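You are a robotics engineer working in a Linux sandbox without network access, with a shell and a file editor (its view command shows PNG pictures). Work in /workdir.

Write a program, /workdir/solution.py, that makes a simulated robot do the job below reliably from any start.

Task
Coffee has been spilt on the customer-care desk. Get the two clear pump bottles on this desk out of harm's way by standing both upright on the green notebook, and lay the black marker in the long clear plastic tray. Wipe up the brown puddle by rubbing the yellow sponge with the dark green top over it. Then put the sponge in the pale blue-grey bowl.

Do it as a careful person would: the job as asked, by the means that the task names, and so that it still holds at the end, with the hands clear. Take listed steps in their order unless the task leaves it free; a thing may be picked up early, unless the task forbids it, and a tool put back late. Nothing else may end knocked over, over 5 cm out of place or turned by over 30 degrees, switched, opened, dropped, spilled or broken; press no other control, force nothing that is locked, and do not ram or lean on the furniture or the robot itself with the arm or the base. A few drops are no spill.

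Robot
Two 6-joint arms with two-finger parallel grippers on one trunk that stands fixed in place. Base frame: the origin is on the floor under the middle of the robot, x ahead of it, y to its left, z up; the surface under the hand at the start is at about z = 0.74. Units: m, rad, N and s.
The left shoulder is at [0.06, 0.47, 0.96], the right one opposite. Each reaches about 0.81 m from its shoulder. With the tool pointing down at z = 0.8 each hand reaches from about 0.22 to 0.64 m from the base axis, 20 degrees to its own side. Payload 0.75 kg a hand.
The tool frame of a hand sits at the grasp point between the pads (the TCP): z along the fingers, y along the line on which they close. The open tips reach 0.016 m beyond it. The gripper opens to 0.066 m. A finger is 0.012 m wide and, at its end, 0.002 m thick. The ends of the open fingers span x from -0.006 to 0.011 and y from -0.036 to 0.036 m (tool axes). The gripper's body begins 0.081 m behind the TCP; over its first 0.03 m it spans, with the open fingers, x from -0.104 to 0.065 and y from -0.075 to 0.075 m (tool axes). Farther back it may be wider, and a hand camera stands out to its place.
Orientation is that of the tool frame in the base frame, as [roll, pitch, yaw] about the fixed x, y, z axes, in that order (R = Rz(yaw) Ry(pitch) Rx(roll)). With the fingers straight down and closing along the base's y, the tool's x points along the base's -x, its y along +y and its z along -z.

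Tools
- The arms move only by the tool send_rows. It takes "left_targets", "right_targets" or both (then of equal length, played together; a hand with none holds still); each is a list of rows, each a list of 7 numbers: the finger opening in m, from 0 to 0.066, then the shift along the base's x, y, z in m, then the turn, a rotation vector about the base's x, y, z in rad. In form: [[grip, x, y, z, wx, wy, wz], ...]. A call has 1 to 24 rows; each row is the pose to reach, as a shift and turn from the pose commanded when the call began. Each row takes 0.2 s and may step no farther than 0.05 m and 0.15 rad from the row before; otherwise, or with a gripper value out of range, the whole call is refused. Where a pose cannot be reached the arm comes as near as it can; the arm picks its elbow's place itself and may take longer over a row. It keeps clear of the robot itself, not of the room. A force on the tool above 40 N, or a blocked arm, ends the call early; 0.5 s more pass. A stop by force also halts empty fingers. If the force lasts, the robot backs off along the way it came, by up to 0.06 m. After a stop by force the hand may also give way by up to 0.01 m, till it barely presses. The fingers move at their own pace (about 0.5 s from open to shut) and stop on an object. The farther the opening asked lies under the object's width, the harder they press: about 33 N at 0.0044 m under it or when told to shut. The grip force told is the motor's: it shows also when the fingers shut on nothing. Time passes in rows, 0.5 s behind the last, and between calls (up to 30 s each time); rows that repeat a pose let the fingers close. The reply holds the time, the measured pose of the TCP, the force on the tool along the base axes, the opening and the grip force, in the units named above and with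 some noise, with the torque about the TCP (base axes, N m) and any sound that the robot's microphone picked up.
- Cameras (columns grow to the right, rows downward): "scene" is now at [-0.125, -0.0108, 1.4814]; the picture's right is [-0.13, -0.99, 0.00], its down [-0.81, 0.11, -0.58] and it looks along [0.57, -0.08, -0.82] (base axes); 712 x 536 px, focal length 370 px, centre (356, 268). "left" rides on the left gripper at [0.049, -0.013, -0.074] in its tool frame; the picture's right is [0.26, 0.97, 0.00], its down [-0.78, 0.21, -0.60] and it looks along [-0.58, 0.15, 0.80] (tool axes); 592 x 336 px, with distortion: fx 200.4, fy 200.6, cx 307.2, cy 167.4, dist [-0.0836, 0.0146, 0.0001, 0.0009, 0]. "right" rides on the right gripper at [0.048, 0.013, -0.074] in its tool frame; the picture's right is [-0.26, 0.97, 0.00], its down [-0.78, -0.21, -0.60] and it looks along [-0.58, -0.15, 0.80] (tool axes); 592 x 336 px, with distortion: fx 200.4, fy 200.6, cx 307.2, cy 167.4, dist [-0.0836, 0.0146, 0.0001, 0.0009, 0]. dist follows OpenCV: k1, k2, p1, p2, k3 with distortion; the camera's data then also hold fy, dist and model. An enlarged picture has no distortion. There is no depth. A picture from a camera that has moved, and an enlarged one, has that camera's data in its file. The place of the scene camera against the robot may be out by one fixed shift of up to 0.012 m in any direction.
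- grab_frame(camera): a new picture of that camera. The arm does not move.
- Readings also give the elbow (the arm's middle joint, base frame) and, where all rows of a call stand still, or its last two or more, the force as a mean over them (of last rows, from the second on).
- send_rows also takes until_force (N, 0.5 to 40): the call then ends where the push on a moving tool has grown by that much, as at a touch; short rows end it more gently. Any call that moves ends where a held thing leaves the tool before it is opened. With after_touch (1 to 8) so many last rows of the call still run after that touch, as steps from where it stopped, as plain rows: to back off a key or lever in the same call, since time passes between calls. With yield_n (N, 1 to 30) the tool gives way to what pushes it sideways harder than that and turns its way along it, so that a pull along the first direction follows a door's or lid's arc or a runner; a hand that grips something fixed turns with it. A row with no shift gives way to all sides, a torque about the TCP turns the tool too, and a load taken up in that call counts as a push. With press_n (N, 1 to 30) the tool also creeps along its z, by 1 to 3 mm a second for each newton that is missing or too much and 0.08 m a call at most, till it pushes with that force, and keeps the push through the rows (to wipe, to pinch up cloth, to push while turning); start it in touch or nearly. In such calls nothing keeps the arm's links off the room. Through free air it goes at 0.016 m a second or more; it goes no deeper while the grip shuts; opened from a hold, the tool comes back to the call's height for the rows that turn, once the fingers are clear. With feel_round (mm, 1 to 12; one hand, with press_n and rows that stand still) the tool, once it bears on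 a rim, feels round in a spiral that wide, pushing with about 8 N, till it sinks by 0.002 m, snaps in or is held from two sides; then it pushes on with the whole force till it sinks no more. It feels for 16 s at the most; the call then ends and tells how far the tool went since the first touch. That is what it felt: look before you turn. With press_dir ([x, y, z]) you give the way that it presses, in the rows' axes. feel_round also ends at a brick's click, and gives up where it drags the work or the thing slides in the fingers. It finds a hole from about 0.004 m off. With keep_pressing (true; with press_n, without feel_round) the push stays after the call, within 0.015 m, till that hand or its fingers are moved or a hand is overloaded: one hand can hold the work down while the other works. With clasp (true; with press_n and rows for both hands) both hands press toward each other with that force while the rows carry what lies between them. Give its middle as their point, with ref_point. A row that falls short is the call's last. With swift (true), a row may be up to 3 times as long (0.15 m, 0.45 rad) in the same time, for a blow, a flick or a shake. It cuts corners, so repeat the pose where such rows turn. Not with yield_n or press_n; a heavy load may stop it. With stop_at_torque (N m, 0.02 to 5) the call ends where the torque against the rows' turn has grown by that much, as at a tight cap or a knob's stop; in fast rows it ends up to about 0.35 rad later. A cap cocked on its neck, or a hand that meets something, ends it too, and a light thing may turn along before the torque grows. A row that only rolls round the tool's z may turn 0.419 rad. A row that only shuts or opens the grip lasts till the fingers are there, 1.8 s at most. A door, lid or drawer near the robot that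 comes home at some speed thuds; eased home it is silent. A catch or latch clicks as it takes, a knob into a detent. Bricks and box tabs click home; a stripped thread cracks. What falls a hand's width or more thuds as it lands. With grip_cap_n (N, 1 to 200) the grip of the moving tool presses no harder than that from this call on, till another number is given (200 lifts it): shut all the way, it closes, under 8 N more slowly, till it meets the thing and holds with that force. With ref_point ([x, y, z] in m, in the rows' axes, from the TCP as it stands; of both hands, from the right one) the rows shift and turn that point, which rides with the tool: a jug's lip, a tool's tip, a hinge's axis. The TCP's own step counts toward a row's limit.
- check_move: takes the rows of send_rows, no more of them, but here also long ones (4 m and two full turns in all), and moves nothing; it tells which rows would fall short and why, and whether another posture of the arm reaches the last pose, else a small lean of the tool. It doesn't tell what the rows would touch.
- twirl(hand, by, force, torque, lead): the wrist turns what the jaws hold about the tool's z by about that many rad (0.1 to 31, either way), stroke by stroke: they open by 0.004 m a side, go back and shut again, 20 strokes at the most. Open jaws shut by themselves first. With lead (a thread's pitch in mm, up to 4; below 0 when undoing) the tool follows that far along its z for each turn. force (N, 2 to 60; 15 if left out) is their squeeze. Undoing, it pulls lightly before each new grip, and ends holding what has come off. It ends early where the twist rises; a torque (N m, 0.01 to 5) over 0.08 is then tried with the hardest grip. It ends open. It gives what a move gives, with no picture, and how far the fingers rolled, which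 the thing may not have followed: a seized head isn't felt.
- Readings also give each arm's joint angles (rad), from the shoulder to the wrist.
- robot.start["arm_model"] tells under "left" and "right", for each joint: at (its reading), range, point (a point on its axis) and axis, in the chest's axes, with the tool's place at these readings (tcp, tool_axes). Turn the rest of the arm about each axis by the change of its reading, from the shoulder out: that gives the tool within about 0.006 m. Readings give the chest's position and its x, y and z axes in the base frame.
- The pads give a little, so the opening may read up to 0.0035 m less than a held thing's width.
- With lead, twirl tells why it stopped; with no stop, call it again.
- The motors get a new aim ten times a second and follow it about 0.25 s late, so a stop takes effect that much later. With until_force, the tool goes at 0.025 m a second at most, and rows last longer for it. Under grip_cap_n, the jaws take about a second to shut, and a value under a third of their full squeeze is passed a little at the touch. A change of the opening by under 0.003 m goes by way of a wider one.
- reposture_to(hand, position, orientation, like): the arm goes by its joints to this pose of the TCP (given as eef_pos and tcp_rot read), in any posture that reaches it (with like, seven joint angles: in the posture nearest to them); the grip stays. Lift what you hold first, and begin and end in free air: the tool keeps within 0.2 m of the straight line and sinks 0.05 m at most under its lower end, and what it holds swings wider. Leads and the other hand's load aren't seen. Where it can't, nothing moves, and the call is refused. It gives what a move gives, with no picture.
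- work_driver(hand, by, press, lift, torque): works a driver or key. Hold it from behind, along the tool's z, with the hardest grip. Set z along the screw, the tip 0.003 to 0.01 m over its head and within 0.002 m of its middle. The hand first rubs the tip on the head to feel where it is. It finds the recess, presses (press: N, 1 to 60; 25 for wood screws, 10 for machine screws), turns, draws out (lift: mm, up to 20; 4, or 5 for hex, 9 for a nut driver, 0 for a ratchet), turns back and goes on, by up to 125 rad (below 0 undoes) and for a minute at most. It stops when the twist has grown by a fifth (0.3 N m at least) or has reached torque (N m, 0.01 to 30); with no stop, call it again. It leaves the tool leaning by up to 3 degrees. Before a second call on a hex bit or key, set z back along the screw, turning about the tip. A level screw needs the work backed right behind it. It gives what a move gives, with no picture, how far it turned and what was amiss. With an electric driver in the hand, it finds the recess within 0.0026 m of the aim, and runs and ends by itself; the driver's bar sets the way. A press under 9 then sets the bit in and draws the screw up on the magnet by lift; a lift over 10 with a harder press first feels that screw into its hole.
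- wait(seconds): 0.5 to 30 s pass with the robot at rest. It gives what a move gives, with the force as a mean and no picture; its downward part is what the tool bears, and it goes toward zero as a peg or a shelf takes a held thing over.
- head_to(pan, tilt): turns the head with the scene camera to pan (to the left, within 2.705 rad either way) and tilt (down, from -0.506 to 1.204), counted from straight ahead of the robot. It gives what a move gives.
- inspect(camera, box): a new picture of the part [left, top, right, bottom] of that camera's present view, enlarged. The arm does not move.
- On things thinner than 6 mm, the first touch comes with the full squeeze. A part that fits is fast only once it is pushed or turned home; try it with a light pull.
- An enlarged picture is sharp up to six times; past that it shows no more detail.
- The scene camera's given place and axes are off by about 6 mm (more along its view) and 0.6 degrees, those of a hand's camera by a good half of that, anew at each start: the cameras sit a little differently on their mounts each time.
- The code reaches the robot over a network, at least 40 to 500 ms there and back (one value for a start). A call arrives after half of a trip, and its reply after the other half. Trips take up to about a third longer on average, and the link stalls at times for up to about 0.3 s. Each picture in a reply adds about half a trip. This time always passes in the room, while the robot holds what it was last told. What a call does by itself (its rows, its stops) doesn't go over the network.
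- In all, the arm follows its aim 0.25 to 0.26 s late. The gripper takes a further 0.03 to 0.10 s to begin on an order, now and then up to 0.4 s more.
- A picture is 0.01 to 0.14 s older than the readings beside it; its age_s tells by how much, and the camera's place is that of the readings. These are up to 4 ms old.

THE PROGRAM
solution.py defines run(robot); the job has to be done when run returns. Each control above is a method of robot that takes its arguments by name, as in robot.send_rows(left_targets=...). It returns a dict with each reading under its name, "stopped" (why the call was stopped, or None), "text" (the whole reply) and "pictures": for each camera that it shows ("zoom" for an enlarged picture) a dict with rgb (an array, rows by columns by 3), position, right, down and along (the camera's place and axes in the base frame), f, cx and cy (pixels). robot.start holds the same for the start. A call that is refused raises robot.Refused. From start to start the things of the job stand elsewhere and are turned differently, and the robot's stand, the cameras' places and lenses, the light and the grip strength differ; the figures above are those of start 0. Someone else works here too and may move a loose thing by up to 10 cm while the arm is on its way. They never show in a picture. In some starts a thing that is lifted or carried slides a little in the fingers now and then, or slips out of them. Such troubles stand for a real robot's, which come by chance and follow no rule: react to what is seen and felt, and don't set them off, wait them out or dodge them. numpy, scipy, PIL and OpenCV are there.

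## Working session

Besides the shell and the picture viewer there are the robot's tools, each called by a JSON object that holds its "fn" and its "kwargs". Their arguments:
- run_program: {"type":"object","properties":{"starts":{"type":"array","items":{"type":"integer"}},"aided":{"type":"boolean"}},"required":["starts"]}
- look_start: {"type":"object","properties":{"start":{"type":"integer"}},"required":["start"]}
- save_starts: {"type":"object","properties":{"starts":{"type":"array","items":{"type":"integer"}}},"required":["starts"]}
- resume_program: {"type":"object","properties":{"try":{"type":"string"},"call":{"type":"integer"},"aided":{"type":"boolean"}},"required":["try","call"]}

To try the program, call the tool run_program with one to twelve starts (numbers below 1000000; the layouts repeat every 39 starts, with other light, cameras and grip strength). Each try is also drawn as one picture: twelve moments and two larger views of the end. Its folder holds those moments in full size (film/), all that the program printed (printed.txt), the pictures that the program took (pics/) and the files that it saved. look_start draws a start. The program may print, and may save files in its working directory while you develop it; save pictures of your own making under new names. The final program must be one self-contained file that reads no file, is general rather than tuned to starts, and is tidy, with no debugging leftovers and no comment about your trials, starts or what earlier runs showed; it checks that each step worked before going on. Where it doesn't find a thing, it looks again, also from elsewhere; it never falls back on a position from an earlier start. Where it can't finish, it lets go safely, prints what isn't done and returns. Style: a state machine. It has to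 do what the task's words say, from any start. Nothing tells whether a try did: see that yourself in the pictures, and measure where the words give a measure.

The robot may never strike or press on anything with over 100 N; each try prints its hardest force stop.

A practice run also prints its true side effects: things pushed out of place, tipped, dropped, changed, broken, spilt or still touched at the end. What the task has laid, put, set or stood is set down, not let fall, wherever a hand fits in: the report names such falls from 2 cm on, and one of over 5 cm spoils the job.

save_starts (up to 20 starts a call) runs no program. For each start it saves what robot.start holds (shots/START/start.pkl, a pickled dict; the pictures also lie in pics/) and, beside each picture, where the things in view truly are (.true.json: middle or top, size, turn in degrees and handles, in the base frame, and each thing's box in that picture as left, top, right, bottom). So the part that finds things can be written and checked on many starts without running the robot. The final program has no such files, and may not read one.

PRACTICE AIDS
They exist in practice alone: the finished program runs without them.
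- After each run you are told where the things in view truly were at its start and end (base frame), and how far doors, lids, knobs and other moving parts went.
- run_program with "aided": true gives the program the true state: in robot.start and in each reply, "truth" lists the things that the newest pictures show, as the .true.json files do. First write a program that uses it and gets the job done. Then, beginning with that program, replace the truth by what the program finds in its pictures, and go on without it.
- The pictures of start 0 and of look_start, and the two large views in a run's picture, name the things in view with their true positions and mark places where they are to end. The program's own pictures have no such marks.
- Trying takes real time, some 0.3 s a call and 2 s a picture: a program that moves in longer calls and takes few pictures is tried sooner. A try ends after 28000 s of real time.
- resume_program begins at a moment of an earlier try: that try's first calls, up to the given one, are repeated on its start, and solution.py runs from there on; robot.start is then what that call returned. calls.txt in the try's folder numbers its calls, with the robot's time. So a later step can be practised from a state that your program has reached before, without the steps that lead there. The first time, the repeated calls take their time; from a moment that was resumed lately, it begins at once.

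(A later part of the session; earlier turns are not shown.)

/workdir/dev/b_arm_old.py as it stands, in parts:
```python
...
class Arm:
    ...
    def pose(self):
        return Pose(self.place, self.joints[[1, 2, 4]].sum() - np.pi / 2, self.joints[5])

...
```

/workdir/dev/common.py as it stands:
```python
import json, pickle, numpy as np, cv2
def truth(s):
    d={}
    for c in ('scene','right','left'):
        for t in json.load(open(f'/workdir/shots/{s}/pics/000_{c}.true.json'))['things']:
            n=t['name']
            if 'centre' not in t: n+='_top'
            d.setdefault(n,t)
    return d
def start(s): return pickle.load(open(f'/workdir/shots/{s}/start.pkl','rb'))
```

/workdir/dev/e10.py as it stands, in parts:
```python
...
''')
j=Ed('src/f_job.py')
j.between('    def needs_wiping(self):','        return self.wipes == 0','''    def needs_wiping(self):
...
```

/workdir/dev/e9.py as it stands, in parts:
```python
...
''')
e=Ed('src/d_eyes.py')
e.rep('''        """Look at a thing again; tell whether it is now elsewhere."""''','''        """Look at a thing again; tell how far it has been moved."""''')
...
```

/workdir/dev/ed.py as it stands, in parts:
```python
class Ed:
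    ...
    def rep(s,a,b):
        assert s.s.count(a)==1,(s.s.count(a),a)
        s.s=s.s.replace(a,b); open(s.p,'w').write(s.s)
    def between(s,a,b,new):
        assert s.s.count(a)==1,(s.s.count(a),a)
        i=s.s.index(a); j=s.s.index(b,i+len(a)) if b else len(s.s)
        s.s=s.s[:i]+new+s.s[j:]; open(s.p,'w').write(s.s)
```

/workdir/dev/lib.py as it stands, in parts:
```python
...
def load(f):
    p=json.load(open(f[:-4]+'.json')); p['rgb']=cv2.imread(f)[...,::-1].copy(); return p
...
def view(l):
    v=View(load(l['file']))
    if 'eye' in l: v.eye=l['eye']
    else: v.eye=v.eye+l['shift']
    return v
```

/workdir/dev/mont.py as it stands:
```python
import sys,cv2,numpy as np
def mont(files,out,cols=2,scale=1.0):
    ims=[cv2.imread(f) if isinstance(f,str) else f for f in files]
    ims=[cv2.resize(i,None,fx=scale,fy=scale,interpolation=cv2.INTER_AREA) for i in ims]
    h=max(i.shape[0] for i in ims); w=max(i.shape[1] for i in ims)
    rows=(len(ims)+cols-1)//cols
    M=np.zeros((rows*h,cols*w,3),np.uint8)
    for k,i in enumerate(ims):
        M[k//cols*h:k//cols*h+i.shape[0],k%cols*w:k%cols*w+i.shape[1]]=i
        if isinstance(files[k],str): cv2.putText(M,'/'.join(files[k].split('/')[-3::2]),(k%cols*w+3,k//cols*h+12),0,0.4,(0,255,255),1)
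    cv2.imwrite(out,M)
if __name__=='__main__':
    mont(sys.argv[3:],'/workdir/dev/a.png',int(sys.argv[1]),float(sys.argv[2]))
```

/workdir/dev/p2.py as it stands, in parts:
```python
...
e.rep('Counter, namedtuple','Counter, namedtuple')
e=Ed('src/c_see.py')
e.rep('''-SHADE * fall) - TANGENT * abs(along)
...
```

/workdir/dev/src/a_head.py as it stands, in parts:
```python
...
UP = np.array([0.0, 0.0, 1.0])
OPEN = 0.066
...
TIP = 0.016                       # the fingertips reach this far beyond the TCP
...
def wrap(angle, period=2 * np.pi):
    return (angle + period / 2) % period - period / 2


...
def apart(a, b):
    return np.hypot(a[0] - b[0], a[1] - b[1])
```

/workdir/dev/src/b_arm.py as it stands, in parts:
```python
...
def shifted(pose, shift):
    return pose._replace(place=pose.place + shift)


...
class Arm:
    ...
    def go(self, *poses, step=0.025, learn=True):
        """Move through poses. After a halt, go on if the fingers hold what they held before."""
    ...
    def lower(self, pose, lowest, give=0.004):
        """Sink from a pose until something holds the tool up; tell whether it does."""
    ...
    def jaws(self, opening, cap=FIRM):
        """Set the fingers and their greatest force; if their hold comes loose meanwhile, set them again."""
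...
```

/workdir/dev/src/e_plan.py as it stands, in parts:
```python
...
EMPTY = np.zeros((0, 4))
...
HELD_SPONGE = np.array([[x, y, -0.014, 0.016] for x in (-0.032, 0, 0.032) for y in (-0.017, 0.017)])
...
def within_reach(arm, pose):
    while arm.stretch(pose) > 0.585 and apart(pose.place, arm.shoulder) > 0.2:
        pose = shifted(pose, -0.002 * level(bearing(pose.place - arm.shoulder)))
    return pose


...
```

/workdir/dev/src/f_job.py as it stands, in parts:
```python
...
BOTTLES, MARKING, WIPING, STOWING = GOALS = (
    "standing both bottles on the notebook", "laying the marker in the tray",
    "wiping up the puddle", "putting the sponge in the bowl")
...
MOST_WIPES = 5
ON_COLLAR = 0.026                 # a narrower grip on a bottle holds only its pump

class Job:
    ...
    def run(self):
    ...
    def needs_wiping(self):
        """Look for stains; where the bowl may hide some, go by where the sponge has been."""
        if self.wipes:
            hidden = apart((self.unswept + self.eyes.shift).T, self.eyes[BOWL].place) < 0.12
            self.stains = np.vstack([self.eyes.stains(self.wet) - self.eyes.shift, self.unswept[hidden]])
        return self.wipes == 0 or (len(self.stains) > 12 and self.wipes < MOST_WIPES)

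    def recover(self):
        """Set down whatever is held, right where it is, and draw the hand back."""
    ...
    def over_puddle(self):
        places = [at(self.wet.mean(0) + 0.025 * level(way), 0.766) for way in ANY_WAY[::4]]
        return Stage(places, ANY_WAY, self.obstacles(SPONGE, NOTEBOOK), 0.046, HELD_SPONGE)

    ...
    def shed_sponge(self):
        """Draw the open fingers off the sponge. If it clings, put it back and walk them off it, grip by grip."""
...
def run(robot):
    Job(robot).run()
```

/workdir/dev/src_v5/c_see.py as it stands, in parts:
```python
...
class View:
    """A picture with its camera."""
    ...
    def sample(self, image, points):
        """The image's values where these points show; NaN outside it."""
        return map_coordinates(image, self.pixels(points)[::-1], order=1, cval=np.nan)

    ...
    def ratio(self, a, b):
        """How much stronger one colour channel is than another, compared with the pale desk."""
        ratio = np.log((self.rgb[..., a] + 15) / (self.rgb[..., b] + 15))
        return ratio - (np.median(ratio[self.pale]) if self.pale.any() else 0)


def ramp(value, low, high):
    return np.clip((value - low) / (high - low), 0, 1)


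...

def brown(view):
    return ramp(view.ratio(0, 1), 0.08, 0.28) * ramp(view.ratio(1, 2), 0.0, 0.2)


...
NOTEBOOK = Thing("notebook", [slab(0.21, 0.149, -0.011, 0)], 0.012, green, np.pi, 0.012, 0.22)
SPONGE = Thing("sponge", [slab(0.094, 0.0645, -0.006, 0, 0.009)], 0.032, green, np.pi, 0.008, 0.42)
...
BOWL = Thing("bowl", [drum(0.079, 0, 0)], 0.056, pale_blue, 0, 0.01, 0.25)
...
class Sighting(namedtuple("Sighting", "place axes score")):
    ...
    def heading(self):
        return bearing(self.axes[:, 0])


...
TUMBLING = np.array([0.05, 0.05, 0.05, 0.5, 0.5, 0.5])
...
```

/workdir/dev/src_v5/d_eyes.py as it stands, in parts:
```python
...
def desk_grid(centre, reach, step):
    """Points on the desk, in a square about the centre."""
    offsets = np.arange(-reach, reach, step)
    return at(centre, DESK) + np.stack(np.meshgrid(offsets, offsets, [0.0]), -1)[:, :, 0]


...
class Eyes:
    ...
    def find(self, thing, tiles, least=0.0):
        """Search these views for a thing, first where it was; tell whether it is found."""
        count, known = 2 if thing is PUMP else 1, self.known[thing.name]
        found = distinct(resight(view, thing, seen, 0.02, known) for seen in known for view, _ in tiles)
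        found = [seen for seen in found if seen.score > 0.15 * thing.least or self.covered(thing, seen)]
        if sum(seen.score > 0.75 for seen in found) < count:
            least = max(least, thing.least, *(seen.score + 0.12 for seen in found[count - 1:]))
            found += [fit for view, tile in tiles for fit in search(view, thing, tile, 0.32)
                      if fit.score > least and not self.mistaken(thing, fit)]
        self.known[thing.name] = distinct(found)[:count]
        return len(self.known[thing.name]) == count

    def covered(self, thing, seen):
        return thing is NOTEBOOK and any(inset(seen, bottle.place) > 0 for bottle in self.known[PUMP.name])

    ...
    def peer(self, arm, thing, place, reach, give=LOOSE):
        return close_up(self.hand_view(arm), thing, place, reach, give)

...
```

```bash
cd /workdir/dev && cat src/e_plan.py; grep -n -A32 "def shed_sponge" ../runs/035_start100/solution.py | head -60; cat spy.py
```

```text
# ---------------------------------------------------------------- planning

# Balls (x, y, z, radius) that enclose the hand, in the tool's frame.
FINGER_BALLS = np.array([[0.003, 0.0, 0.012, 0.005], [0.004, 0.004, -0.015, 0.013],
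                         [0.004, 0.008, -0.05, 0.022]])
BODY_BALLS = np.array([[0, -0.052, -0.1, 0.03], [0, 0, -0.1, 0.035], [0, 0.052, -0.1, 0.03],
                       [0.046, 0, -0.09, 0.024], [-0.07, 0, -0.115, 0.038],
                       [0, 0, -0.15, 0.04], [0, 0, -0.2, 0.042]])
# Balls that enclose a held thing, from the TCP: x along the heading, z up.
EMPTY = np.zeros((0, 4))
HELD_BOTTLE = np.array([[0, 0, z, 0.037] for z in (-0.145, -0.08, 0.01)])
HELD_MARKER = np.array([[x, 0, -0.011, 0.012] for x in np.linspace(-0.055, 0.055, 7)])
HELD_SPONGE = np.array([[x, y, -0.014, 0.016] for x in (-0.032, 0, 0.032) for y in (-0.017, 0.017)])
PLATE_EDGE = 0.185                # the robot's own base plate overhangs the desk up to here
PLATE = np.array([[PLATE_EDGE - 50, 0, 0.835, 50]])
FAR = 0.572                       # the farthest that a wrist goes from its shoulder with ease
LIFT = 0.67                       # the farthest from its shoulder that a hand lifts a bottle with ease


def posts(thing, seen):
    """Upright cylinders (x, y, top, radius) that enclose a thing."""
    length, width, top, radius = {"bottle": (0, 0, 0.975, 0.037), "bowl": (0, 0, 0.796, 0.078),
                                  "tray": (0.17, 0, 0.788, 0.032), "sponge": (0.036, 0, 0.772, 0.034),
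                                  "marker": (0.1, 0, 0.762, 0.013),
                                  "notebook": (0.19, 0.135, 0.753, 0.014)}[thing.name]
    xs, ys = (np.linspace(-size / 2, size / 2, int(np.ceil(size / 0.025)) + 1) for size in (length, width))
    return np.array([[*(seen.place + seen.axes @ [x, y, 0])[:2], top, radius] for x in xs for y in ys])


def clearance(arm, poses, obstacles, gap, held=EMPTY):
    """The least distance of the hand, its forearm and its load from the obstacles."""
    fingers = FINGER_BALLS + [0, gap / 2, 0, 0]
    hand, balls = np.vstack([fingers, fingers * [1, -1, 1, 1], BODY_BALLS]), []
    for pose in poses:
        wrist = arm.wrist(pose)
        forearm = arm.shoulder + wrist + np.outer([0.06, 0.12], UP * 0.25 - unit(wrist))
        balls += [np.c_[pose.place + hand[:, :3] @ arm.tool(pose).T, hand[:, 3]],
                  np.c_[forearm, [0.035, 0.035]],
                  np.c_[pose.place + held[:, :3] @ turn(UP * arm.heading(pose)).T, held[:, 3]]]
    balls = np.vstack(balls)[:, None]
    beside = np.linalg.norm(balls[..., :2] - obstacles[:, :2], axis=2) - obstacles[:, 3]
    above = balls[..., 2] - obstacles[:, 2]
    free = np.where((beside > 0) & (above > 0), np.hypot(beside, above), np.maximum(beside, above))
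    return (free - balls[..., 3]).min()


def lack(value, wanted, scale):
    """A cost for having less than is wanted."""
    return (np.maximum(wanted - value, 0) / scale) ** 2


def strain(arm, poses, obstacles, gap, held=EMPTY):
    """How awkward these poses are: near obstacles, the ends of the arm's range or an earlier setback."""
    stretches = [arm.stretch(pose) for pose in poses]
    cost = (lack(clearance(arm, poses, obstacles, gap, held), 0.022, 0.008) + lack(min(stretches), 0.16, 0.025)
            + lack(FAR - max(stretches), 0.025, 0.012) + lack(FAR - max(stretches), -0.008, 0.002))
    if poses[0].swing:
        q = np.array([arm.inverse(pose) for pose in poses])
        play = np.minimum(q - arm.limits[0], arm.limits[1] - q)
        cost += lack(abs(q[:, 4]).min(), arm.BENT, 0.08) + lack(play[:, 3:].min(), 0.3, 0.06)
    return cost + sum(abs(pose.pitch - poses[0].pitch) < 0.09 and apart(pose.place, poses[0].place) < 0.1
                      for pose in arm.setbacks)


def within_reach(arm, pose):
    while arm.stretch(pose) > 0.585 and apart(pose.place, arm.shoulder) > 0.2:
        pose = shifted(pose, -0.002 * level(bearing(pose.place - arm.shoulder)))
    return pose


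def route(arm, goal, obstacles, held):
    """The lowest way to a pose that keeps clear of the obstacles."""
    start = arm.pose

    def raised(pose, height):
        return within_reach(arm, pose._replace(place=at(pose.place, max(pose.place[2], height))))

    def room(poses):
        return clearance(arm, poses, obstacles, arm.gap, held)

    ways = [[raised(start, z), raised(goal, z)] for z in (DESK, 0.8, 0.825, 0.85, 0.9, 1.02)]
    enough = min(0.016, room(ways[3]) - 0.002)
    return max(ways, key=lambda way: min(room([way[0], *lined(way, 0.02)]), enough)) + [goal]


def inset(notebook, place):
    """How far inside the notebook's edge a place lies."""
    return (np.array([0.105, 0.0745]) - abs((place - notebook.place) @ notebook.axes)[..., :2]).min(-1)


def carry_way(arm, start, end, obstacles):
    """The cost and the corners of the best level way for a held bottle."""
    aside = np.cross(UP, level(bearing(end.place - start.place)))
    options = []
    for detour in (0, 0.06, -0.06, 0.12, -0.12, 0.18, -0.18):
        way = [start, start._replace(place=(start.place + end.place) / 2 + aside * detour), end]
        options.append((strain(arm, lined(way, 0.04), obstacles, 0.032, HELD_BOTTLE) + 8 * abs(detour), way))
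        if options[-1][0] < 1:
            break
    return min(options, key=lambda option: option[0])


Haul = namedtuple("Haul", "cost arm pitch source spot")


def plan_haul(grips, source, spot, obstacles):
    """The best of these grips (arm, pitch) for taking a bottle by its collar to a spot."""
    options = []
    for arm, pitch in grips:
        ends = [Pose(at(source, 0.915), pitch), Pose(at(spot, 0.925), pitch)]
        ends += [shifted(pose, -0.04 * arm.tool(pose)[:, 2]) for pose in ends]
        cost = (strain(arm, ends, obstacles, OPEN) + ((pitch - np.radians(30)) / 0.3) ** 2
                + lack(LIFT, apart(source, arm.shoulder), 0.035))
        options.append(Haul(cost, arm, pitch, source, spot))
    best = min(options, key=lambda haul: haul.cost)
    start, end = (Pose(at(place, 0.935), best.pitch) for place in (source, spot))
    return best._replace(cost=best.cost + 0.5 * carry_way(best.arm, start, end, obstacles)[0])


def spot_cost(notebook, spots, worked):
    """Bottles belong well inside the notebook and away from where the hand will work."""
    cost = lack(inset(notebook, spots), 0.06, 0.008) + lack(spots[..., 0] - PLATE_EDGE, 0.06, 0.006)
    for place in worked:
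        cost = cost + lack(np.linalg.norm((spots - place)[..., :2], axis=-1), 0.17, 0.02)
    return cost


def with_bottles(obstacles, places):
    return np.vstack([obstacles] + [posts(PUMP, Sighting(place, np.eye(3), 1)) for place in places])


def plan_bottles(arms, waiting, standing, notebook, obstacles, worked, grip=None):
    """The next haul, chosen so that the one after it goes well too; grip: of a bottle in hand."""
    grips = [(arm, pitch) for arm in arms for pitch in np.radians([30, 20, 42, 54, 66])]
    now = [grip] if grip else grips
    grid = np.array([[x, y, 0] for x in np.arange(-5, 6) * 0.012 for y in np.arange(-3, 4) * 0.012])
    spots = notebook.place + grid @ notebook.axes.T
    costs = spot_cost(notebook, spots, worked)
    if len(waiting) == 1:
        costs = costs + lack(np.linalg.norm((spots - standing[0])[:, :2], axis=1), 0.1, 0.008)
        hauls = [(plan_haul(now, waiting[0], spots[k], with_bottles(obstacles, standing)), costs[k])
                 for k in np.argsort(costs)[:16]]
    else:
        pairs = costs + costs[:, None] + lack(np.linalg.norm(spots - spots[:, None], axis=2), 0.1, 0.008)
        hauls = []
        for i, j in zip(*np.unravel_index(np.argsort(pairs, None)[:30], pairs.shape)):
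            for first, second in [waiting] if grip else [waiting, waiting[::-1]]:
                later = plan_haul(grips, second, spots[j], with_bottles(obstacles, [spots[i]]))
                hauls.append((plan_haul(now, first, spots[i], with_bottles(obstacles, [second])),
                              pairs[i, j] + min(later.cost, 40)))
    return min(hauls, key=lambda option: option[0].cost + option[1])[0]


# A part of a job with a gripped thing: where the hand has to be, and how it may face there.
Stage = namedtuple("Stage", "places headings obstacles gap held rolls", defaults=[EMPTY, (0.0,)])


def best_facing(arm, pitch, stage):
    """The cost and the pose, at the stage's first place, of the easiest way to face."""
    options = []
    for heading in stage.headings:
        for roll in stage.rolls:
            poses = [arm.facing(place, pitch, heading, roll) for place in stage.places]
            cost = strain(arm, poses, stage.obstacles, stage.gap, stage.held)
            options.append((cost + 0.2 * abs(poses[0].swing) + 25 * abs(roll), poses[0]))
    return min(options, key=lambda option: option[0])


def plan_grasp(arms, stages):
    """The arm, and its pose in the first stage, that suit all stages best."""
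    options = []
    for arm in arms:
        for lean in np.radians([0, 10, 20, 30]):
            plans = [best_facing(arm, DOWN - lean, stage) for stage in stages]
            options.append((sum(cost for cost, _ in plans) + (lean / 0.25) ** 2, arm, plans[0][1]))
    return min(options, key=lambda option: option[0])


def straddle(arm, top, side):
    """A way down over the sponge: the finger on this side goes first and nudges it under the gap."""
    heading, way = arm.heading(top), []
    for aside, height, lean in [(0.007, 0.012, 0.35), (0.007, -0.009, 0.35), (-0.008, -0.009, 0.35),
                                (-0.012, -0.009, 0.0), (-0.012, -0.021, 0.0)]:
        tip = (top.place + side * (OPEN / 2 + aside) * level(heading + np.pi / 2)
               + UP * (height + 0.009 * np.cos(top.pitch)))
        place = tip - arm.tool(top._replace(roll=-side * lean)) @ [0.003, side * OPEN / 2, TIP]
        way.append(arm.facing(place, top.pitch, heading, -side * lean))
    return way


def plan_strokes(arm, middle, wet, obstacles, room):
    """Zigzag strokes that cover the wet points, cut short so as to leave other things this much room."""
    heading = arm.heading(middle)
    axes = turn(UP * heading)
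    along, across, _ = ((wet - middle.place) @ axes).T

    def slack(pose):
        return min(clearance(arm, [pose], obstacles, arm.gap, HELD_SPONGE) - room, 0.58 - arm.stretch(pose))

    def nearest_free(place):
        for far in np.arange(0, 0.1, 0.005):
            pose = max((arm.facing(place + far * level(way), middle.pitch, heading) for way in ANY_WAY[::2]), key=slack)
            if slack(pose) > 0:
                return pose
        raise Setback("there is no room to wipe")

    strokes = []
    for lane in np.linspace(across.min(), across.max(), 5):
        covered = along[abs(across - lane) < abs(across - lane).min() + 0.02]
        half = max(np.ptp(covered) / 2 - 0.012, 0.025)
        for end in (covered.min() + covered.max()) / 2 + np.array([half, -half]):
            strokes.append(nearest_free(middle.place + axes @ [end, lane, 0]))
    return [max(strokes, key=lambda pose: min(slack(pose) + room, 0.004))] + strokes


def unswept(arm, strokes, wet):
    """The wet points that the sponge does not pass over."""
    track = np.array([pose.place for pose in lined(strokes, 0.005)])
    offsets = abs((wet[:, None] - track) @ turn(UP * arm.heading(strokes[0])))
    return wet[(offsets[..., :2] > [0.04, 0.025]).any(2).all(1)]


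def both_ways(seen):
    return [seen.heading, seen.heading + np.pi]


ANY_WAY = np.radians(np.arange(0, 360, 15))


1288:    def shed_sponge(self):
1289-        """Rock the open fingers off the sponge, and again until it is seen to lie free below them."""
1290-        arm, low = self.arm, self.arm.pose
1291-        self.held = EMPTY
1292-        rocking = [shifted(low, UP * 0.006 * k)._replace(roll=0.2 * (-1) ** k) for k in range(1, 8)]
1293-        above = shifted(low, 0.045 * arm.axes[:, 2] / arm.axes[2, 2])
1294-        for attempt in range(8):
1295-            if attempt:
1296-                arm.lower(shifted(low, UP * 0.025), low.place[2])
1297-                arm.jaws(SPONGE_GRIP)
1298-            arm.jaws(OPEN)
1299-            arm.go(*[pose for pose in rocking if pose.place[2] > arm.place[2]], above, step=0.012)
1300-            seen = self.eyes.peer(arm, SPONGE, low.place + UP * 0.02, (0.024, 0.024, 0.024), TUMBLING)
1301-            if (seen and abs(wrap(seen.heading - arm.heading(low), np.pi)) < 0.5
1302-                    and seen.place[2] + 0.032 * abs(seen.axes[2, 1]) < arm.place[2] - TIP - 0.009):
1303-                break
1304-        arm.go(within_reach(arm, shifted(above, UP * 0.035)), step=0.012)
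1305-        return self.survey
1306-
1307-
1308-def run(robot):
1309-    Job(robot).run()
1310-
1311-
1312-# ---- development harness
1313-import pickle, time, traceback
1314-np.set_printoptions(precision=4,suppress=True,linewidth=200)
1315-WALL=Counter(); CNT=Counter(); LOG=[]; OUT=open('out.txt','w',buffering=1); SPY=None
1316-NAMES={'bottle':['front sanitizer bottle pump','back sanitizer bottle pump'],'notebook':['notebook'],'sponge':['sponge'],'marker':['marker'],'tray':['acrylic pen tray'],'bowl':['plastic bowl']}
1317-def say(*a): print(SPY.n,*a,file=OUT)
1318-class Spy:
1319-    def __init__(s,r): s.r=r; s.start=r.start; s.Refused=r.Refused; s.T={}; s.n=0; s.last=r.start; s.note(r.start); s.state=''
1320-    def note(s,x):


# ---- development harness
import pickle, time, traceback
np.set_printoptions(precision=4,suppress=True,linewidth=200)
WALL=Counter(); CNT=Counter(); LOG=[]; OUT=open('out.txt','w',buffering=1); SPY=None
NAMES={'bottle':['front sanitizer bottle pump','back sanitizer bottle pump'],'notebook':['notebook'],'sponge':['sponge'],'marker':['marker'],'tray':['acrylic pen tray'],'bowl':['plastic bowl']}
def say(*a): print(SPY.n,*a,file=OUT)
class Spy:
    def __init__(s,r): s.r=r; s.start=r.start; s.Refused=r.Refused; s.T={}; s.n=0; s.last=r.start; s.note(r.start); s.state=''
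    def note(s,x):
        for t in x.get('truth',[]):
            if 'centre' in t:
                o=s.T.get(t['name'])
                k=[k for k in('bottle','marker','sponge','notebook','bowl','tray') if t['name'].endswith(k)]
                if o and k and np.linalg.norm(np.subtract(o['centre'],t['centre']))>.008 and s.state not in dict(bottle='carry_bottle stand_bottle',marker='lay_marker',sponge='wipe stow_sponge shed_sponge fetch_sponge').get(k[0],'').split(): print(s.n,'MOVED',t['name'],o['centre'],t['centre'],t.get('tilt'),file=OUT)
                s.T[t['name']]=t
        if 'left_eef_pos' in x: s.last=x
    def __getattr__(s,n):
        def f(**k):
            t=time.time(); x=getattr(s.r,n)(**k); s.n+=1; s.note(x); WALL[s.state,n]+=time.time()-t; CNT[s.state,n]+=1
            if n in('inspect','grab_frame'): s.pic='%03d:%s'%(s.n,list(x['pictures'])[0])
            if n=='send_rows':
                for l in x['text'].split('\n'):
                    if 'so far' not in l and any(w in l.lower() for w in('sound','heard','thud','short','stop')): say('TEXT',l[:200])
            return x
        return f
def trues(th): return [np.array(SPY.T[n]['handles'][0])-UP*.048 if th is PUMP else np.array(SPY.T[n]['centre']) for n in NAMES[th.name] if n in SPY.T]
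def _note(view,thing,centre,reach,kind,F):
    tr=trues(thing)
    LOG.append(dict(pic=view.pic,eye=view.eye,thing=thing.name,centre=centre,reach=reach,kind=kind,T=dict(SPY.T),state=SPY.state,fits=[tuple(f) for f in F]))
    if SPY.state!='survey' and 'zoom' not in view.pic: say(' see',view.pic,thing.name,*_fits(thing,F))
def _fits(thing,F):
    tr=trues(thing)
    return ['%.2f'%f.score for f in F[:3]]+([F[0].place,'h%.0f'%np.degrees(F[0].heading),'tilt%.1f'%np.degrees(np.arccos(min(1,F[0].axes[2,2])))] if F else [])+([np.round(1000*min((F[0].place-t for t in tr),key=np.linalg.norm))] if F and tr else [])
_search,_close,_vinit=search,close_up,View.__init__
def search(*a): F=_search(*a); _note(*a,'search',F); return F
def close_up(*a): f=_close(*a); _note(*a[:4],'close',[f] if f else []); return f
def _vi(s,*a): _vinit(s,*a); s.pic=SPY.pic
View.__init__=_vi
def _wrap(cls,name,fmt):
    g=getattr(cls,name)
    def f(s,*a,**k):
        r=g(s,*a,**k); say(*fmt(s,a,r)); return r
    f.__name__=name; setattr(cls,name,f)
_wrap(Arm,'go',lambda s,a,r:('  go',s.side[0],a[-1].place,'p%.0f s%.0f'%(np.degrees(a[-1].pitch),np.degrees(a[-1].swing)),'n%d'%len(a),'err',np.round((s.place-a[-1].place)*1000,1),'F',SPY.last[s.side+'_ft_force'],'gap',s.gap,s.squeeze))
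_wrap(Eyes,'find',lambda s,a,r:(' find',a[0].name,r,*_fits(a[0],s.known.get(a[0].name,[]))))
_wrap(Arm,'jaws',lambda s,a,r:(' jaws',a[0],'gap',s.gap,s.squeeze))
_wrap(Arm,'lower',lambda s,a,r:(' lower',r,s.place))
_wrap(Eyes,'agree',lambda s,a,r:(' shift',s.shift))
_wrap(Eyes,'stains',lambda s,a,r:(LOG.append(dict(pic=SPY.pic,thing='stains',wet=a[0],shift=s.shift)) or ' stains',SPY.pic,len(r)))
_uns=unswept
def unswept(*a): r=_uns(*a); say(' unswept',len(r),len(a[2])); return r
_pud=puddle_in
def puddle_in(*a): r=_pud(*a); say(' puddle',a[0].pic,None if r is None else (len(r),r.mean(0))); return r
_wrap(Eyes,'moved',lambda s,a,r:(' moved',a[0].name,r,*_fits(a[0],s.known[a[0].name])))
_wrap(Job,'watch_bottle',lambda s,a,r:(' sag %.4f'%s.sag,s.arm.gap))
_fo=Arm.follow
def _follow(s,path,learn):
    d=dict(thing='move',pic='0:x',n=SPY.n,side=s.side,start=s.inverse(s.pose),path=np.array(path),learn=learn,learnt=s.learnt.copy(),leads=s.leads(path[-1]),load=s.load,state=SPY.state,adrift=s.adrift); MOV.append(d)
    _fo(s,path,learn); d['end']=s.inverse(s.pose); d['q']=s.posture
Arm.follow=_follow; MOV=[]
def _state(name):
    g=getattr(Job,name)
    def f(s):
        SPY.state=name; say('STATE',name,'t=%.0f'%SPY.last['time'],'cpu %.0f'%time.process_time())
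        try: return g(s)
        except Exception as e: say('SETBACK',repr(e)); raise
    f.__name__=name; setattr(Job,name,f)
for n in 'begin survey decide recover give_up finish fetch_bottle carry_bottle stand_bottle fetch_marker lay_marker fetch_sponge wipe stow_sponge shed_sponge'.split(): _state(n)
def run(robot):
    global SPY
    SPY=Spy(robot)
    try: Job(SPY).run()
    finally: pickle.dump(LOG,open('log.pkl','wb')); pickle.dump(MOV,open('mov.pkl','wb')); say('WALL',time.strftime('%H:%M:%S'),'cpu %.0f'%time.process_time(),*['%s/%s %d:%.0fs'%(k[0],k[1][:4],CNT[k],v) for k,v in WALL.items() if v>3])
```

```bash
cd /workdir/dev && grep -n "SPONGE_GRIP" ../runs/035_start100/solution.py; cat ed.py; ls ../runs/039_start106/pics | tail -30; tail -40 ../runs/039_start106/out.txt | cut -c1-200
```

```text
896:SPONGE_GRIP = 0.046
1218:        return Stage(places, ANY_WAY, self.obstacles(SPONGE, NOTEBOOK), SPONGE_GRIP, HELD_SPONGE)
1254:        arm.jaws(SPONGE_GRIP)
1297:                arm.jaws(SPONGE_GRIP)
class Ed:
    def __init__(s,p): s.p='/workdir/dev/'+p; s.s=open(s.p).read()
    def rep(s,a,b):
        assert s.s.count(a)==1,(s.s.count(a),a)
        s.s=s.s.replace(a,b); open(s.p,'w').write(s.s)
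    def between(s,a,b,new):
        assert s.s.count(a)==1,(s.s.count(a),a)
        i=s.s.index(a); j=s.s.index(b,i+len(a)) if b else len(s.s)
        s.s=s.s[:i]+new+s.s[j:]; open(s.p,'w').write(s.s)
270_zoom.json
270_zoom.png
271_zoom.json
271_zoom.png
273_left.json
273_left.png
276_right.json
276_right.png
284_scene.json
284_scene.png
285_zoom.json
285_zoom.png
286_zoom.json
286_zoom.png
288_scene.json
288_scene.png
289_zoom.json
289_zoom.png
290_zoom.json
290_zoom.png
292_scene.json
292_scene.png
293_zoom.json
293_zoom.png
294_zoom.json
294_zoom.png
296_left.json
296_left.png
299_right.json
299_right.png
225 STATE survey t=418 cpu 91
229  find bottle True 0.68 0.59 [0.3194 0.0886 0.91  ] h9 tilt0.0 [ 2.  2. -8.]
229  find notebook True 0.59 [0.3289 0.1397 0.752 ] h89 tilt0.0 [1. 1. 6.]
229  find marker True 0.68 [ 0.3506 -0.4258  0.749 ] h-174 tilt0.0 [-7.  0. -4.]
229  find tray True 0.96 [ 0.3517 -0.4246  0.788 ] h-178 tilt0.0 [-1.  2. 24.]
229  find sponge False
229  find bowl True 0.63 [ 0.3144 -0.2868  0.796 ] h-33 tilt0.0 [-4.  3. 28.]
233  find sponge False
237  find sponge False
238   go l [0.396 0.234 1.08 ] p50 s0 n3 err [0.5 2.2 1.1] F [-1.9, 1.8, -4.1] gap 0.0659 0.1
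240   go l [0.33 0.52 1.08] p90 s0 n3 err [-0.6 -1.  -0.1] F [-3.6, -0.2, -6.0] gap 0.0659 0.0
241   go r [ 0.396 -0.234  1.08 ] p50 s0 n3 err [0.3 0.6 0.9] F [-3.8, -0.4, -5.4] gap 0.0659 0.2
243   go r [ 0.33 -0.52  1.08] p90 s0 n3 err [ 0.  -1.1 -1.9] F [0.2, -1.0, 0.2] gap 0.0659 0.1
243  find sponge False
243 SETBACK Setback('not to be seen: sponge')
243 STATE recover t=450 cpu 107
245   go r [ 0.3302 -0.5211  1.0785] p90 s0 n1 err [0.1 0.1 0. ] F [1.6, -1.6, 0.0] gap 0.0659 0.1
246  jaws 0.066 gap 0.0659 0.0
247   go r [ 0.3304 -0.521   1.0786] p90 s0 n1 err [-0.1 -0.1  0.1] F [1.0, -0.9, 0.3] gap 0.0659 0.1
247 STATE survey t=459 cpu 107
251  find bottle True 0.67 0.58 [0.3194 0.0886 0.91  ] h9 tilt0.0 [ 2.  2. -8.]
251  find notebook True 0.58 [0.3289 0.1397 0.752 ] h89 tilt0.0 [1. 1. 6.]
251  find marker True 0.68 [ 0.3506 -0.4258  0.749 ] h-174 tilt0.0 [-7.  0. -4.]
251  find tray True 0.96 [ 0.3517 -0.4246  0.788 ] h-178 tilt0.0 [-1.  2. 24.]
251  find sponge False
251  find bowl True 0.63 [ 0.3144 -0.2868  0.796 ] h-33 tilt0.0 [-4.  3. 28.]
255  find sponge False
259  find sponge False
260   go l [0.396 0.234 1.08 ] p50 s0 n3 err [ 0.1  0.  -0.2] F [2.6, -2.7, 1.0] gap 0.0659 0.1
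262   go l [0.33 0.52 1.08] p90 s0 n3 err [-0.8 -0.2 -2.2] F [-4.9, -1.9, -6.1] gap 0.0659 0.0
263   go r [ 0.396 -0.234  1.08 ] p50 s0 n3 err [-1.   1.7 -0.1] F [-3.8, -0.2, -4.2] gap 0.0659 0.1
265   go r [ 0.33 -0.52  1.08] p90 s0 n3 err [ 0.2  1.1 -1.1] F [-0.5, 0.3, -2.6] gap 0.0659 0.0
265  find sponge False
265 SETBACK Setback('not to be seen: sponge')
265 STATE give_up t=490 cpu 123
265 STATE recover t=490 cpu 123
267   go r [ 0.3303 -0.519   1.0794] p90 s-0 n1 err [0.6 0.1 0.7] F [-2.8, -0.1, -4.4] gap 0.0659 0.0
268  jaws 0.066 gap 0.0659 0.1
269   go r [ 0.3309 -0.5189  1.0802] p90 s-0 n1 err [ 0.  -0.4  0.2] F [0.7, -1.6, -0.2] gap 0.0659 0.1
269 WALL 10:17:53 cpu 123 begin/grab 2:4s begin/repo 2:4s begin/send 3:23s survey/head 12:104s survey/grab 20:33s survey/insp 32:57s fetch_bottle/send 13:114s fetch_bottle/insp 5:11s fetch_bottle/grab
```

```bash
cd /workdir/dev && cat pv.py lib.py | head -60; python pv.py 039_start106 2 1.0 285 286 2>&1 | tail -2
```

```text
from lib import *
P=pics(sys.argv[1]); ims=[]
for n in sys.argv[4:]:
    im=cv2.imread(P[int(n)]); cv2.putText(im,n,(5,25),0,.9,(0,255,255),2); ims.append(im)
mont(ims,'a.png',int(sys.argv[2]),float(sys.argv[3]))
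import glob,pickle,sys,time
for f in sorted(glob.glob('/workdir/dev/src/*.py')): exec(compile(open(f).read(),f,'exec'))
from common import truth,start
from mont import mont
np.set_printoptions(precision=3,suppress=True,linewidth=200)
NAMES={'bottle':['front sanitizer bottle','back sanitizer bottle'],'notebook':['notebook'],'sponge':['sponge'],'marker':['marker'],'tray':['acrylic pen tray'],'bowl':['plastic bowl']}
def draw(im,v,th,s,col=(255,0,255)):
    p,o=outline(th.parts,(v.eye-s.place)@s.axes,60)
    for u in v.pixels(s.place+p@s.axes.T).T: cv2.circle(im,tuple(int(x) for x in np.round(u)),1,col,-1)
    cv2.putText(im,'%.2f'%s.score,tuple(int(x) for x in v.pixels(s.place)),0,.45,col,1)
import json,os
TH={t.name:t for t in THINGS}
def rundir(r): return sorted(glob.glob(f'/workdir/runs/{r}*'),key=len)[0]
def pics(r):
    """pictures in call order, keyed by call number"""
    d=rundir(r); F=sorted((f for f in glob.glob(d+'/pics/*.png') if not os.path.basename(f).startswith('000')),key=lambda f:int(os.path.basename(f).split('_')[0]))
    C=[int(l.split()[0]) for l in open(d+'/calls.txt') if 'inspect' in l or 'grab_frame' in l]
    assert len(F)==len(C),(len(F),len(C)); return dict(zip(C,F))
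def load(f):
    p=json.load(open(f[:-4]+'.json')); p['rgb']=cv2.imread(f)[...,::-1].copy(); return p
def log(r):
    P=pics(r); L=pickle.load(open(rundir(r)+'/log.pkl','rb'))
    for l in L: l['n']=int(l['pic'].split(':')[0]) if ':' in l['pic'] else int(l['pic'].split('_')[0])-1; l['file']=P[l['n']]
    return L
def view(l):
    v=View(load(l['file']))
    if 'eye' in l: v.eye=l['eye']
    else: v.eye=v.eye+l['shift']
    return v
                  ~^^^^^^^^
KeyError: 285
```

View /workdir/runs/039_start106/pics/285_zoom.png

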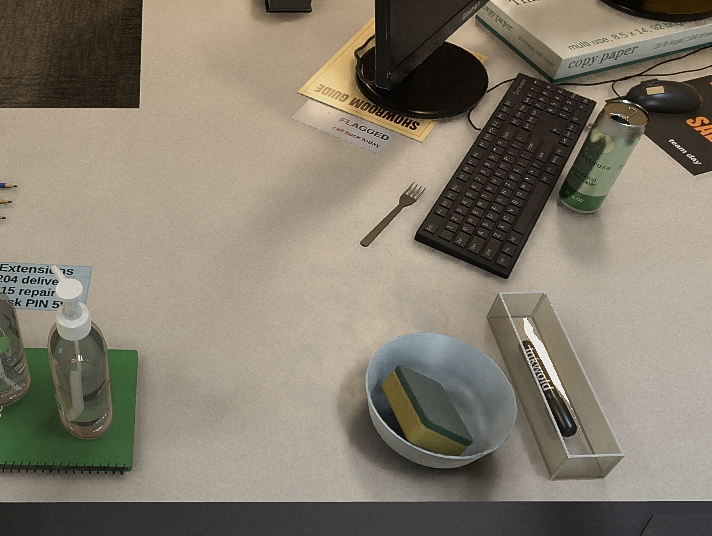

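```bash
cd /workdir/dev && rm -rf src_v6 && cp -r src src_v6 && cat > e1.py <<'EOF'
from ed import Ed
e=Ed('src/f_job.py')
e.between('    def shed_sponge(self):','\n\ndef run(robot):','''    def shed_sponge(self):
        """Rock the open fingers off the sponge; while it clings, put it back, squeeze it and try again."""
        arm, low = self.arm, self.arm.pose
        rocking = [shifted(low, UP * 0.006 * k)._replace(roll=0.2 * (-1) ** k) for k in range(1, 8)]
        above = within_reach(arm, shifted(low, 0.045 * arm.axes[:, 2] / arm.axes[2, 2]))
        self.held = EMPTY
        for attempt in range(8):
            if attempt:
                arm.lower(shifted(low, UP * 0.025), low.place[2])
                if arm.place[2] < low.place[2] + 0.012:
                    arm.jaws(SQUEEZED)
            arm.jaws(OPEN)
            arm.go(*[pose for pose in rocking if pose.place[2] > arm.place[2]], above, step=0.012)
            seen = self.eyes.peer(arm, SPONGE, low.place + UP * 0.02, (0.024, 0.024, 0.024), TUMBLING)
            if (seen and abs(wrap(seen.heading - arm.heading(low), np.pi)) < 0.5
                    and seen.place[2] + 0.032 * abs(seen.axes[2, 1]) < arm.place[2] - TIP - 0.009):
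                break
        arm.go(within_reach(arm, shifted(above, UP * 0.035)), step=0.012)
        return self.survey
''')
e.rep("ON_COLLAR = 0.026 ","SQUEEZED = 0.046                  # the width of the gripped sponge\nON_COLLAR = 0.026 ")
e.rep("NOTEBOOK), 0.046, HELD_SPONGE)","NOTEBOOK), SQUEEZED, HELD_SPONGE)")
e.rep("""            return self.wipe
        self.arm.lower(""","""            return self.wipe
        self.goal = STOWING
        self.arm.lower(""")
e=Ed('src/c_see.py')
e.rep("def brown(view):","""def yellow(view):
    return ramp(view.ratio(1, 2), 0.25, 0.5) * ramp(view.ratio(0, 1), -0.1, 0.0)


def brown(view):""")
e=Ed('src/d_eyes.py')
e.rep("self.covered(thing, seen)]","self.covered(thing, seen, tiles)]")
e.between("    def covered(self, thing, seen):","        return thing is NOTEBOOK",'''    def covered(self, thing, seen, tiles):
        """Bottles may hide the notebook's outline, and in the bowl the sponge may show only its foam."""
        if thing is SPONGE and any(apart(seen.place, bowl.place) < 0.03 for bowl in self.known[BOWL.name]):
            inside = desk_grid(seen.place, 0.045, 0.005) + UP * BOWL.height
            return any((view.sample(yellow(view), inside) > 0.5).mean() > 0.08 for view, _ in tiles)
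''')
EOF
python e1.py && cat > t31.py <<'EOF'
from lib import *
v=View(load('/workdir/runs/039_start106/pics/285_zoom.png'))
ins=desk_grid(np.array([0.3144,-0.2868,0]),0.045,0.005)+UP*BOWL.height
print((v.sample(yellow(v),ins)>0.5).mean())
cv2.imwrite('a.png',np.hstack([v.rgb[...,::-1],np.repeat(yellow(v)[...,None]*255,3,2)]))
EOF
python t31.py; python fake.py 3 | tail -5
```

```text
0.13271604938271606
The job is done.
ok 236 moves 501 s[ WARN:0@0.394] global loadsave.cpp:1063 imwrite_ Unsupported depth image for selected encoder is fallbacked to CV_8U.
```

View /workdir/dev/a.png

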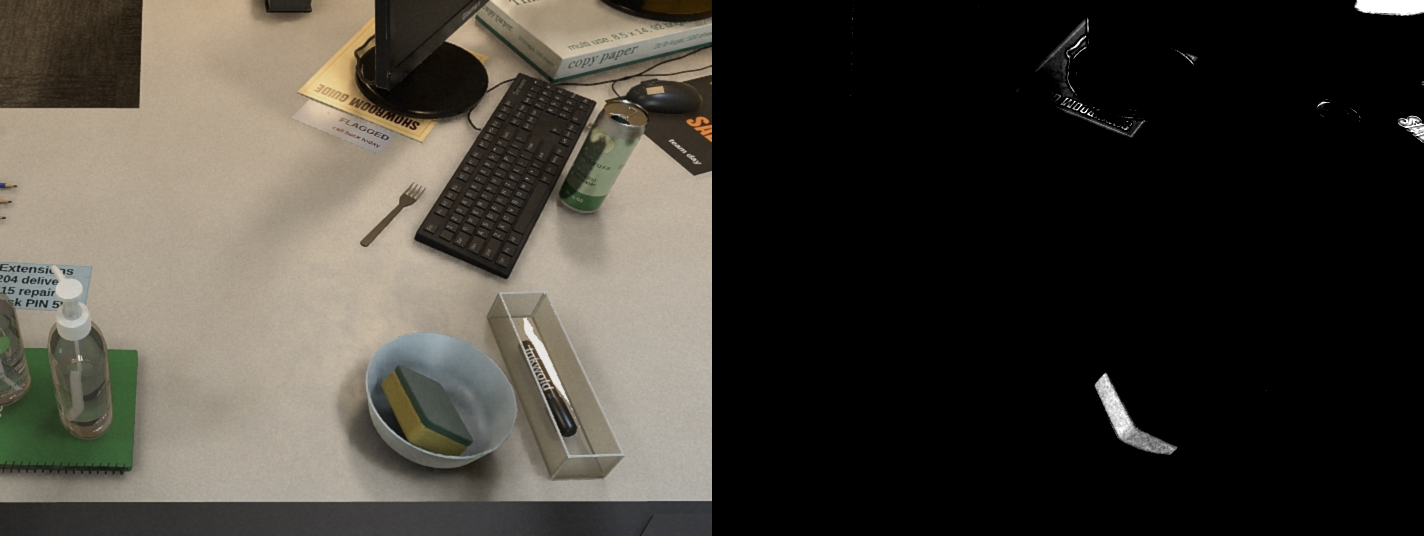

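```bash
cd /workdir/dev && sed -i 's/> 0.5).mean() > 0.08 for view/> 0.5).mean() > 0.04 for view/' src/d_eyes.py && sh build.sh
```

```text
(no output)
```

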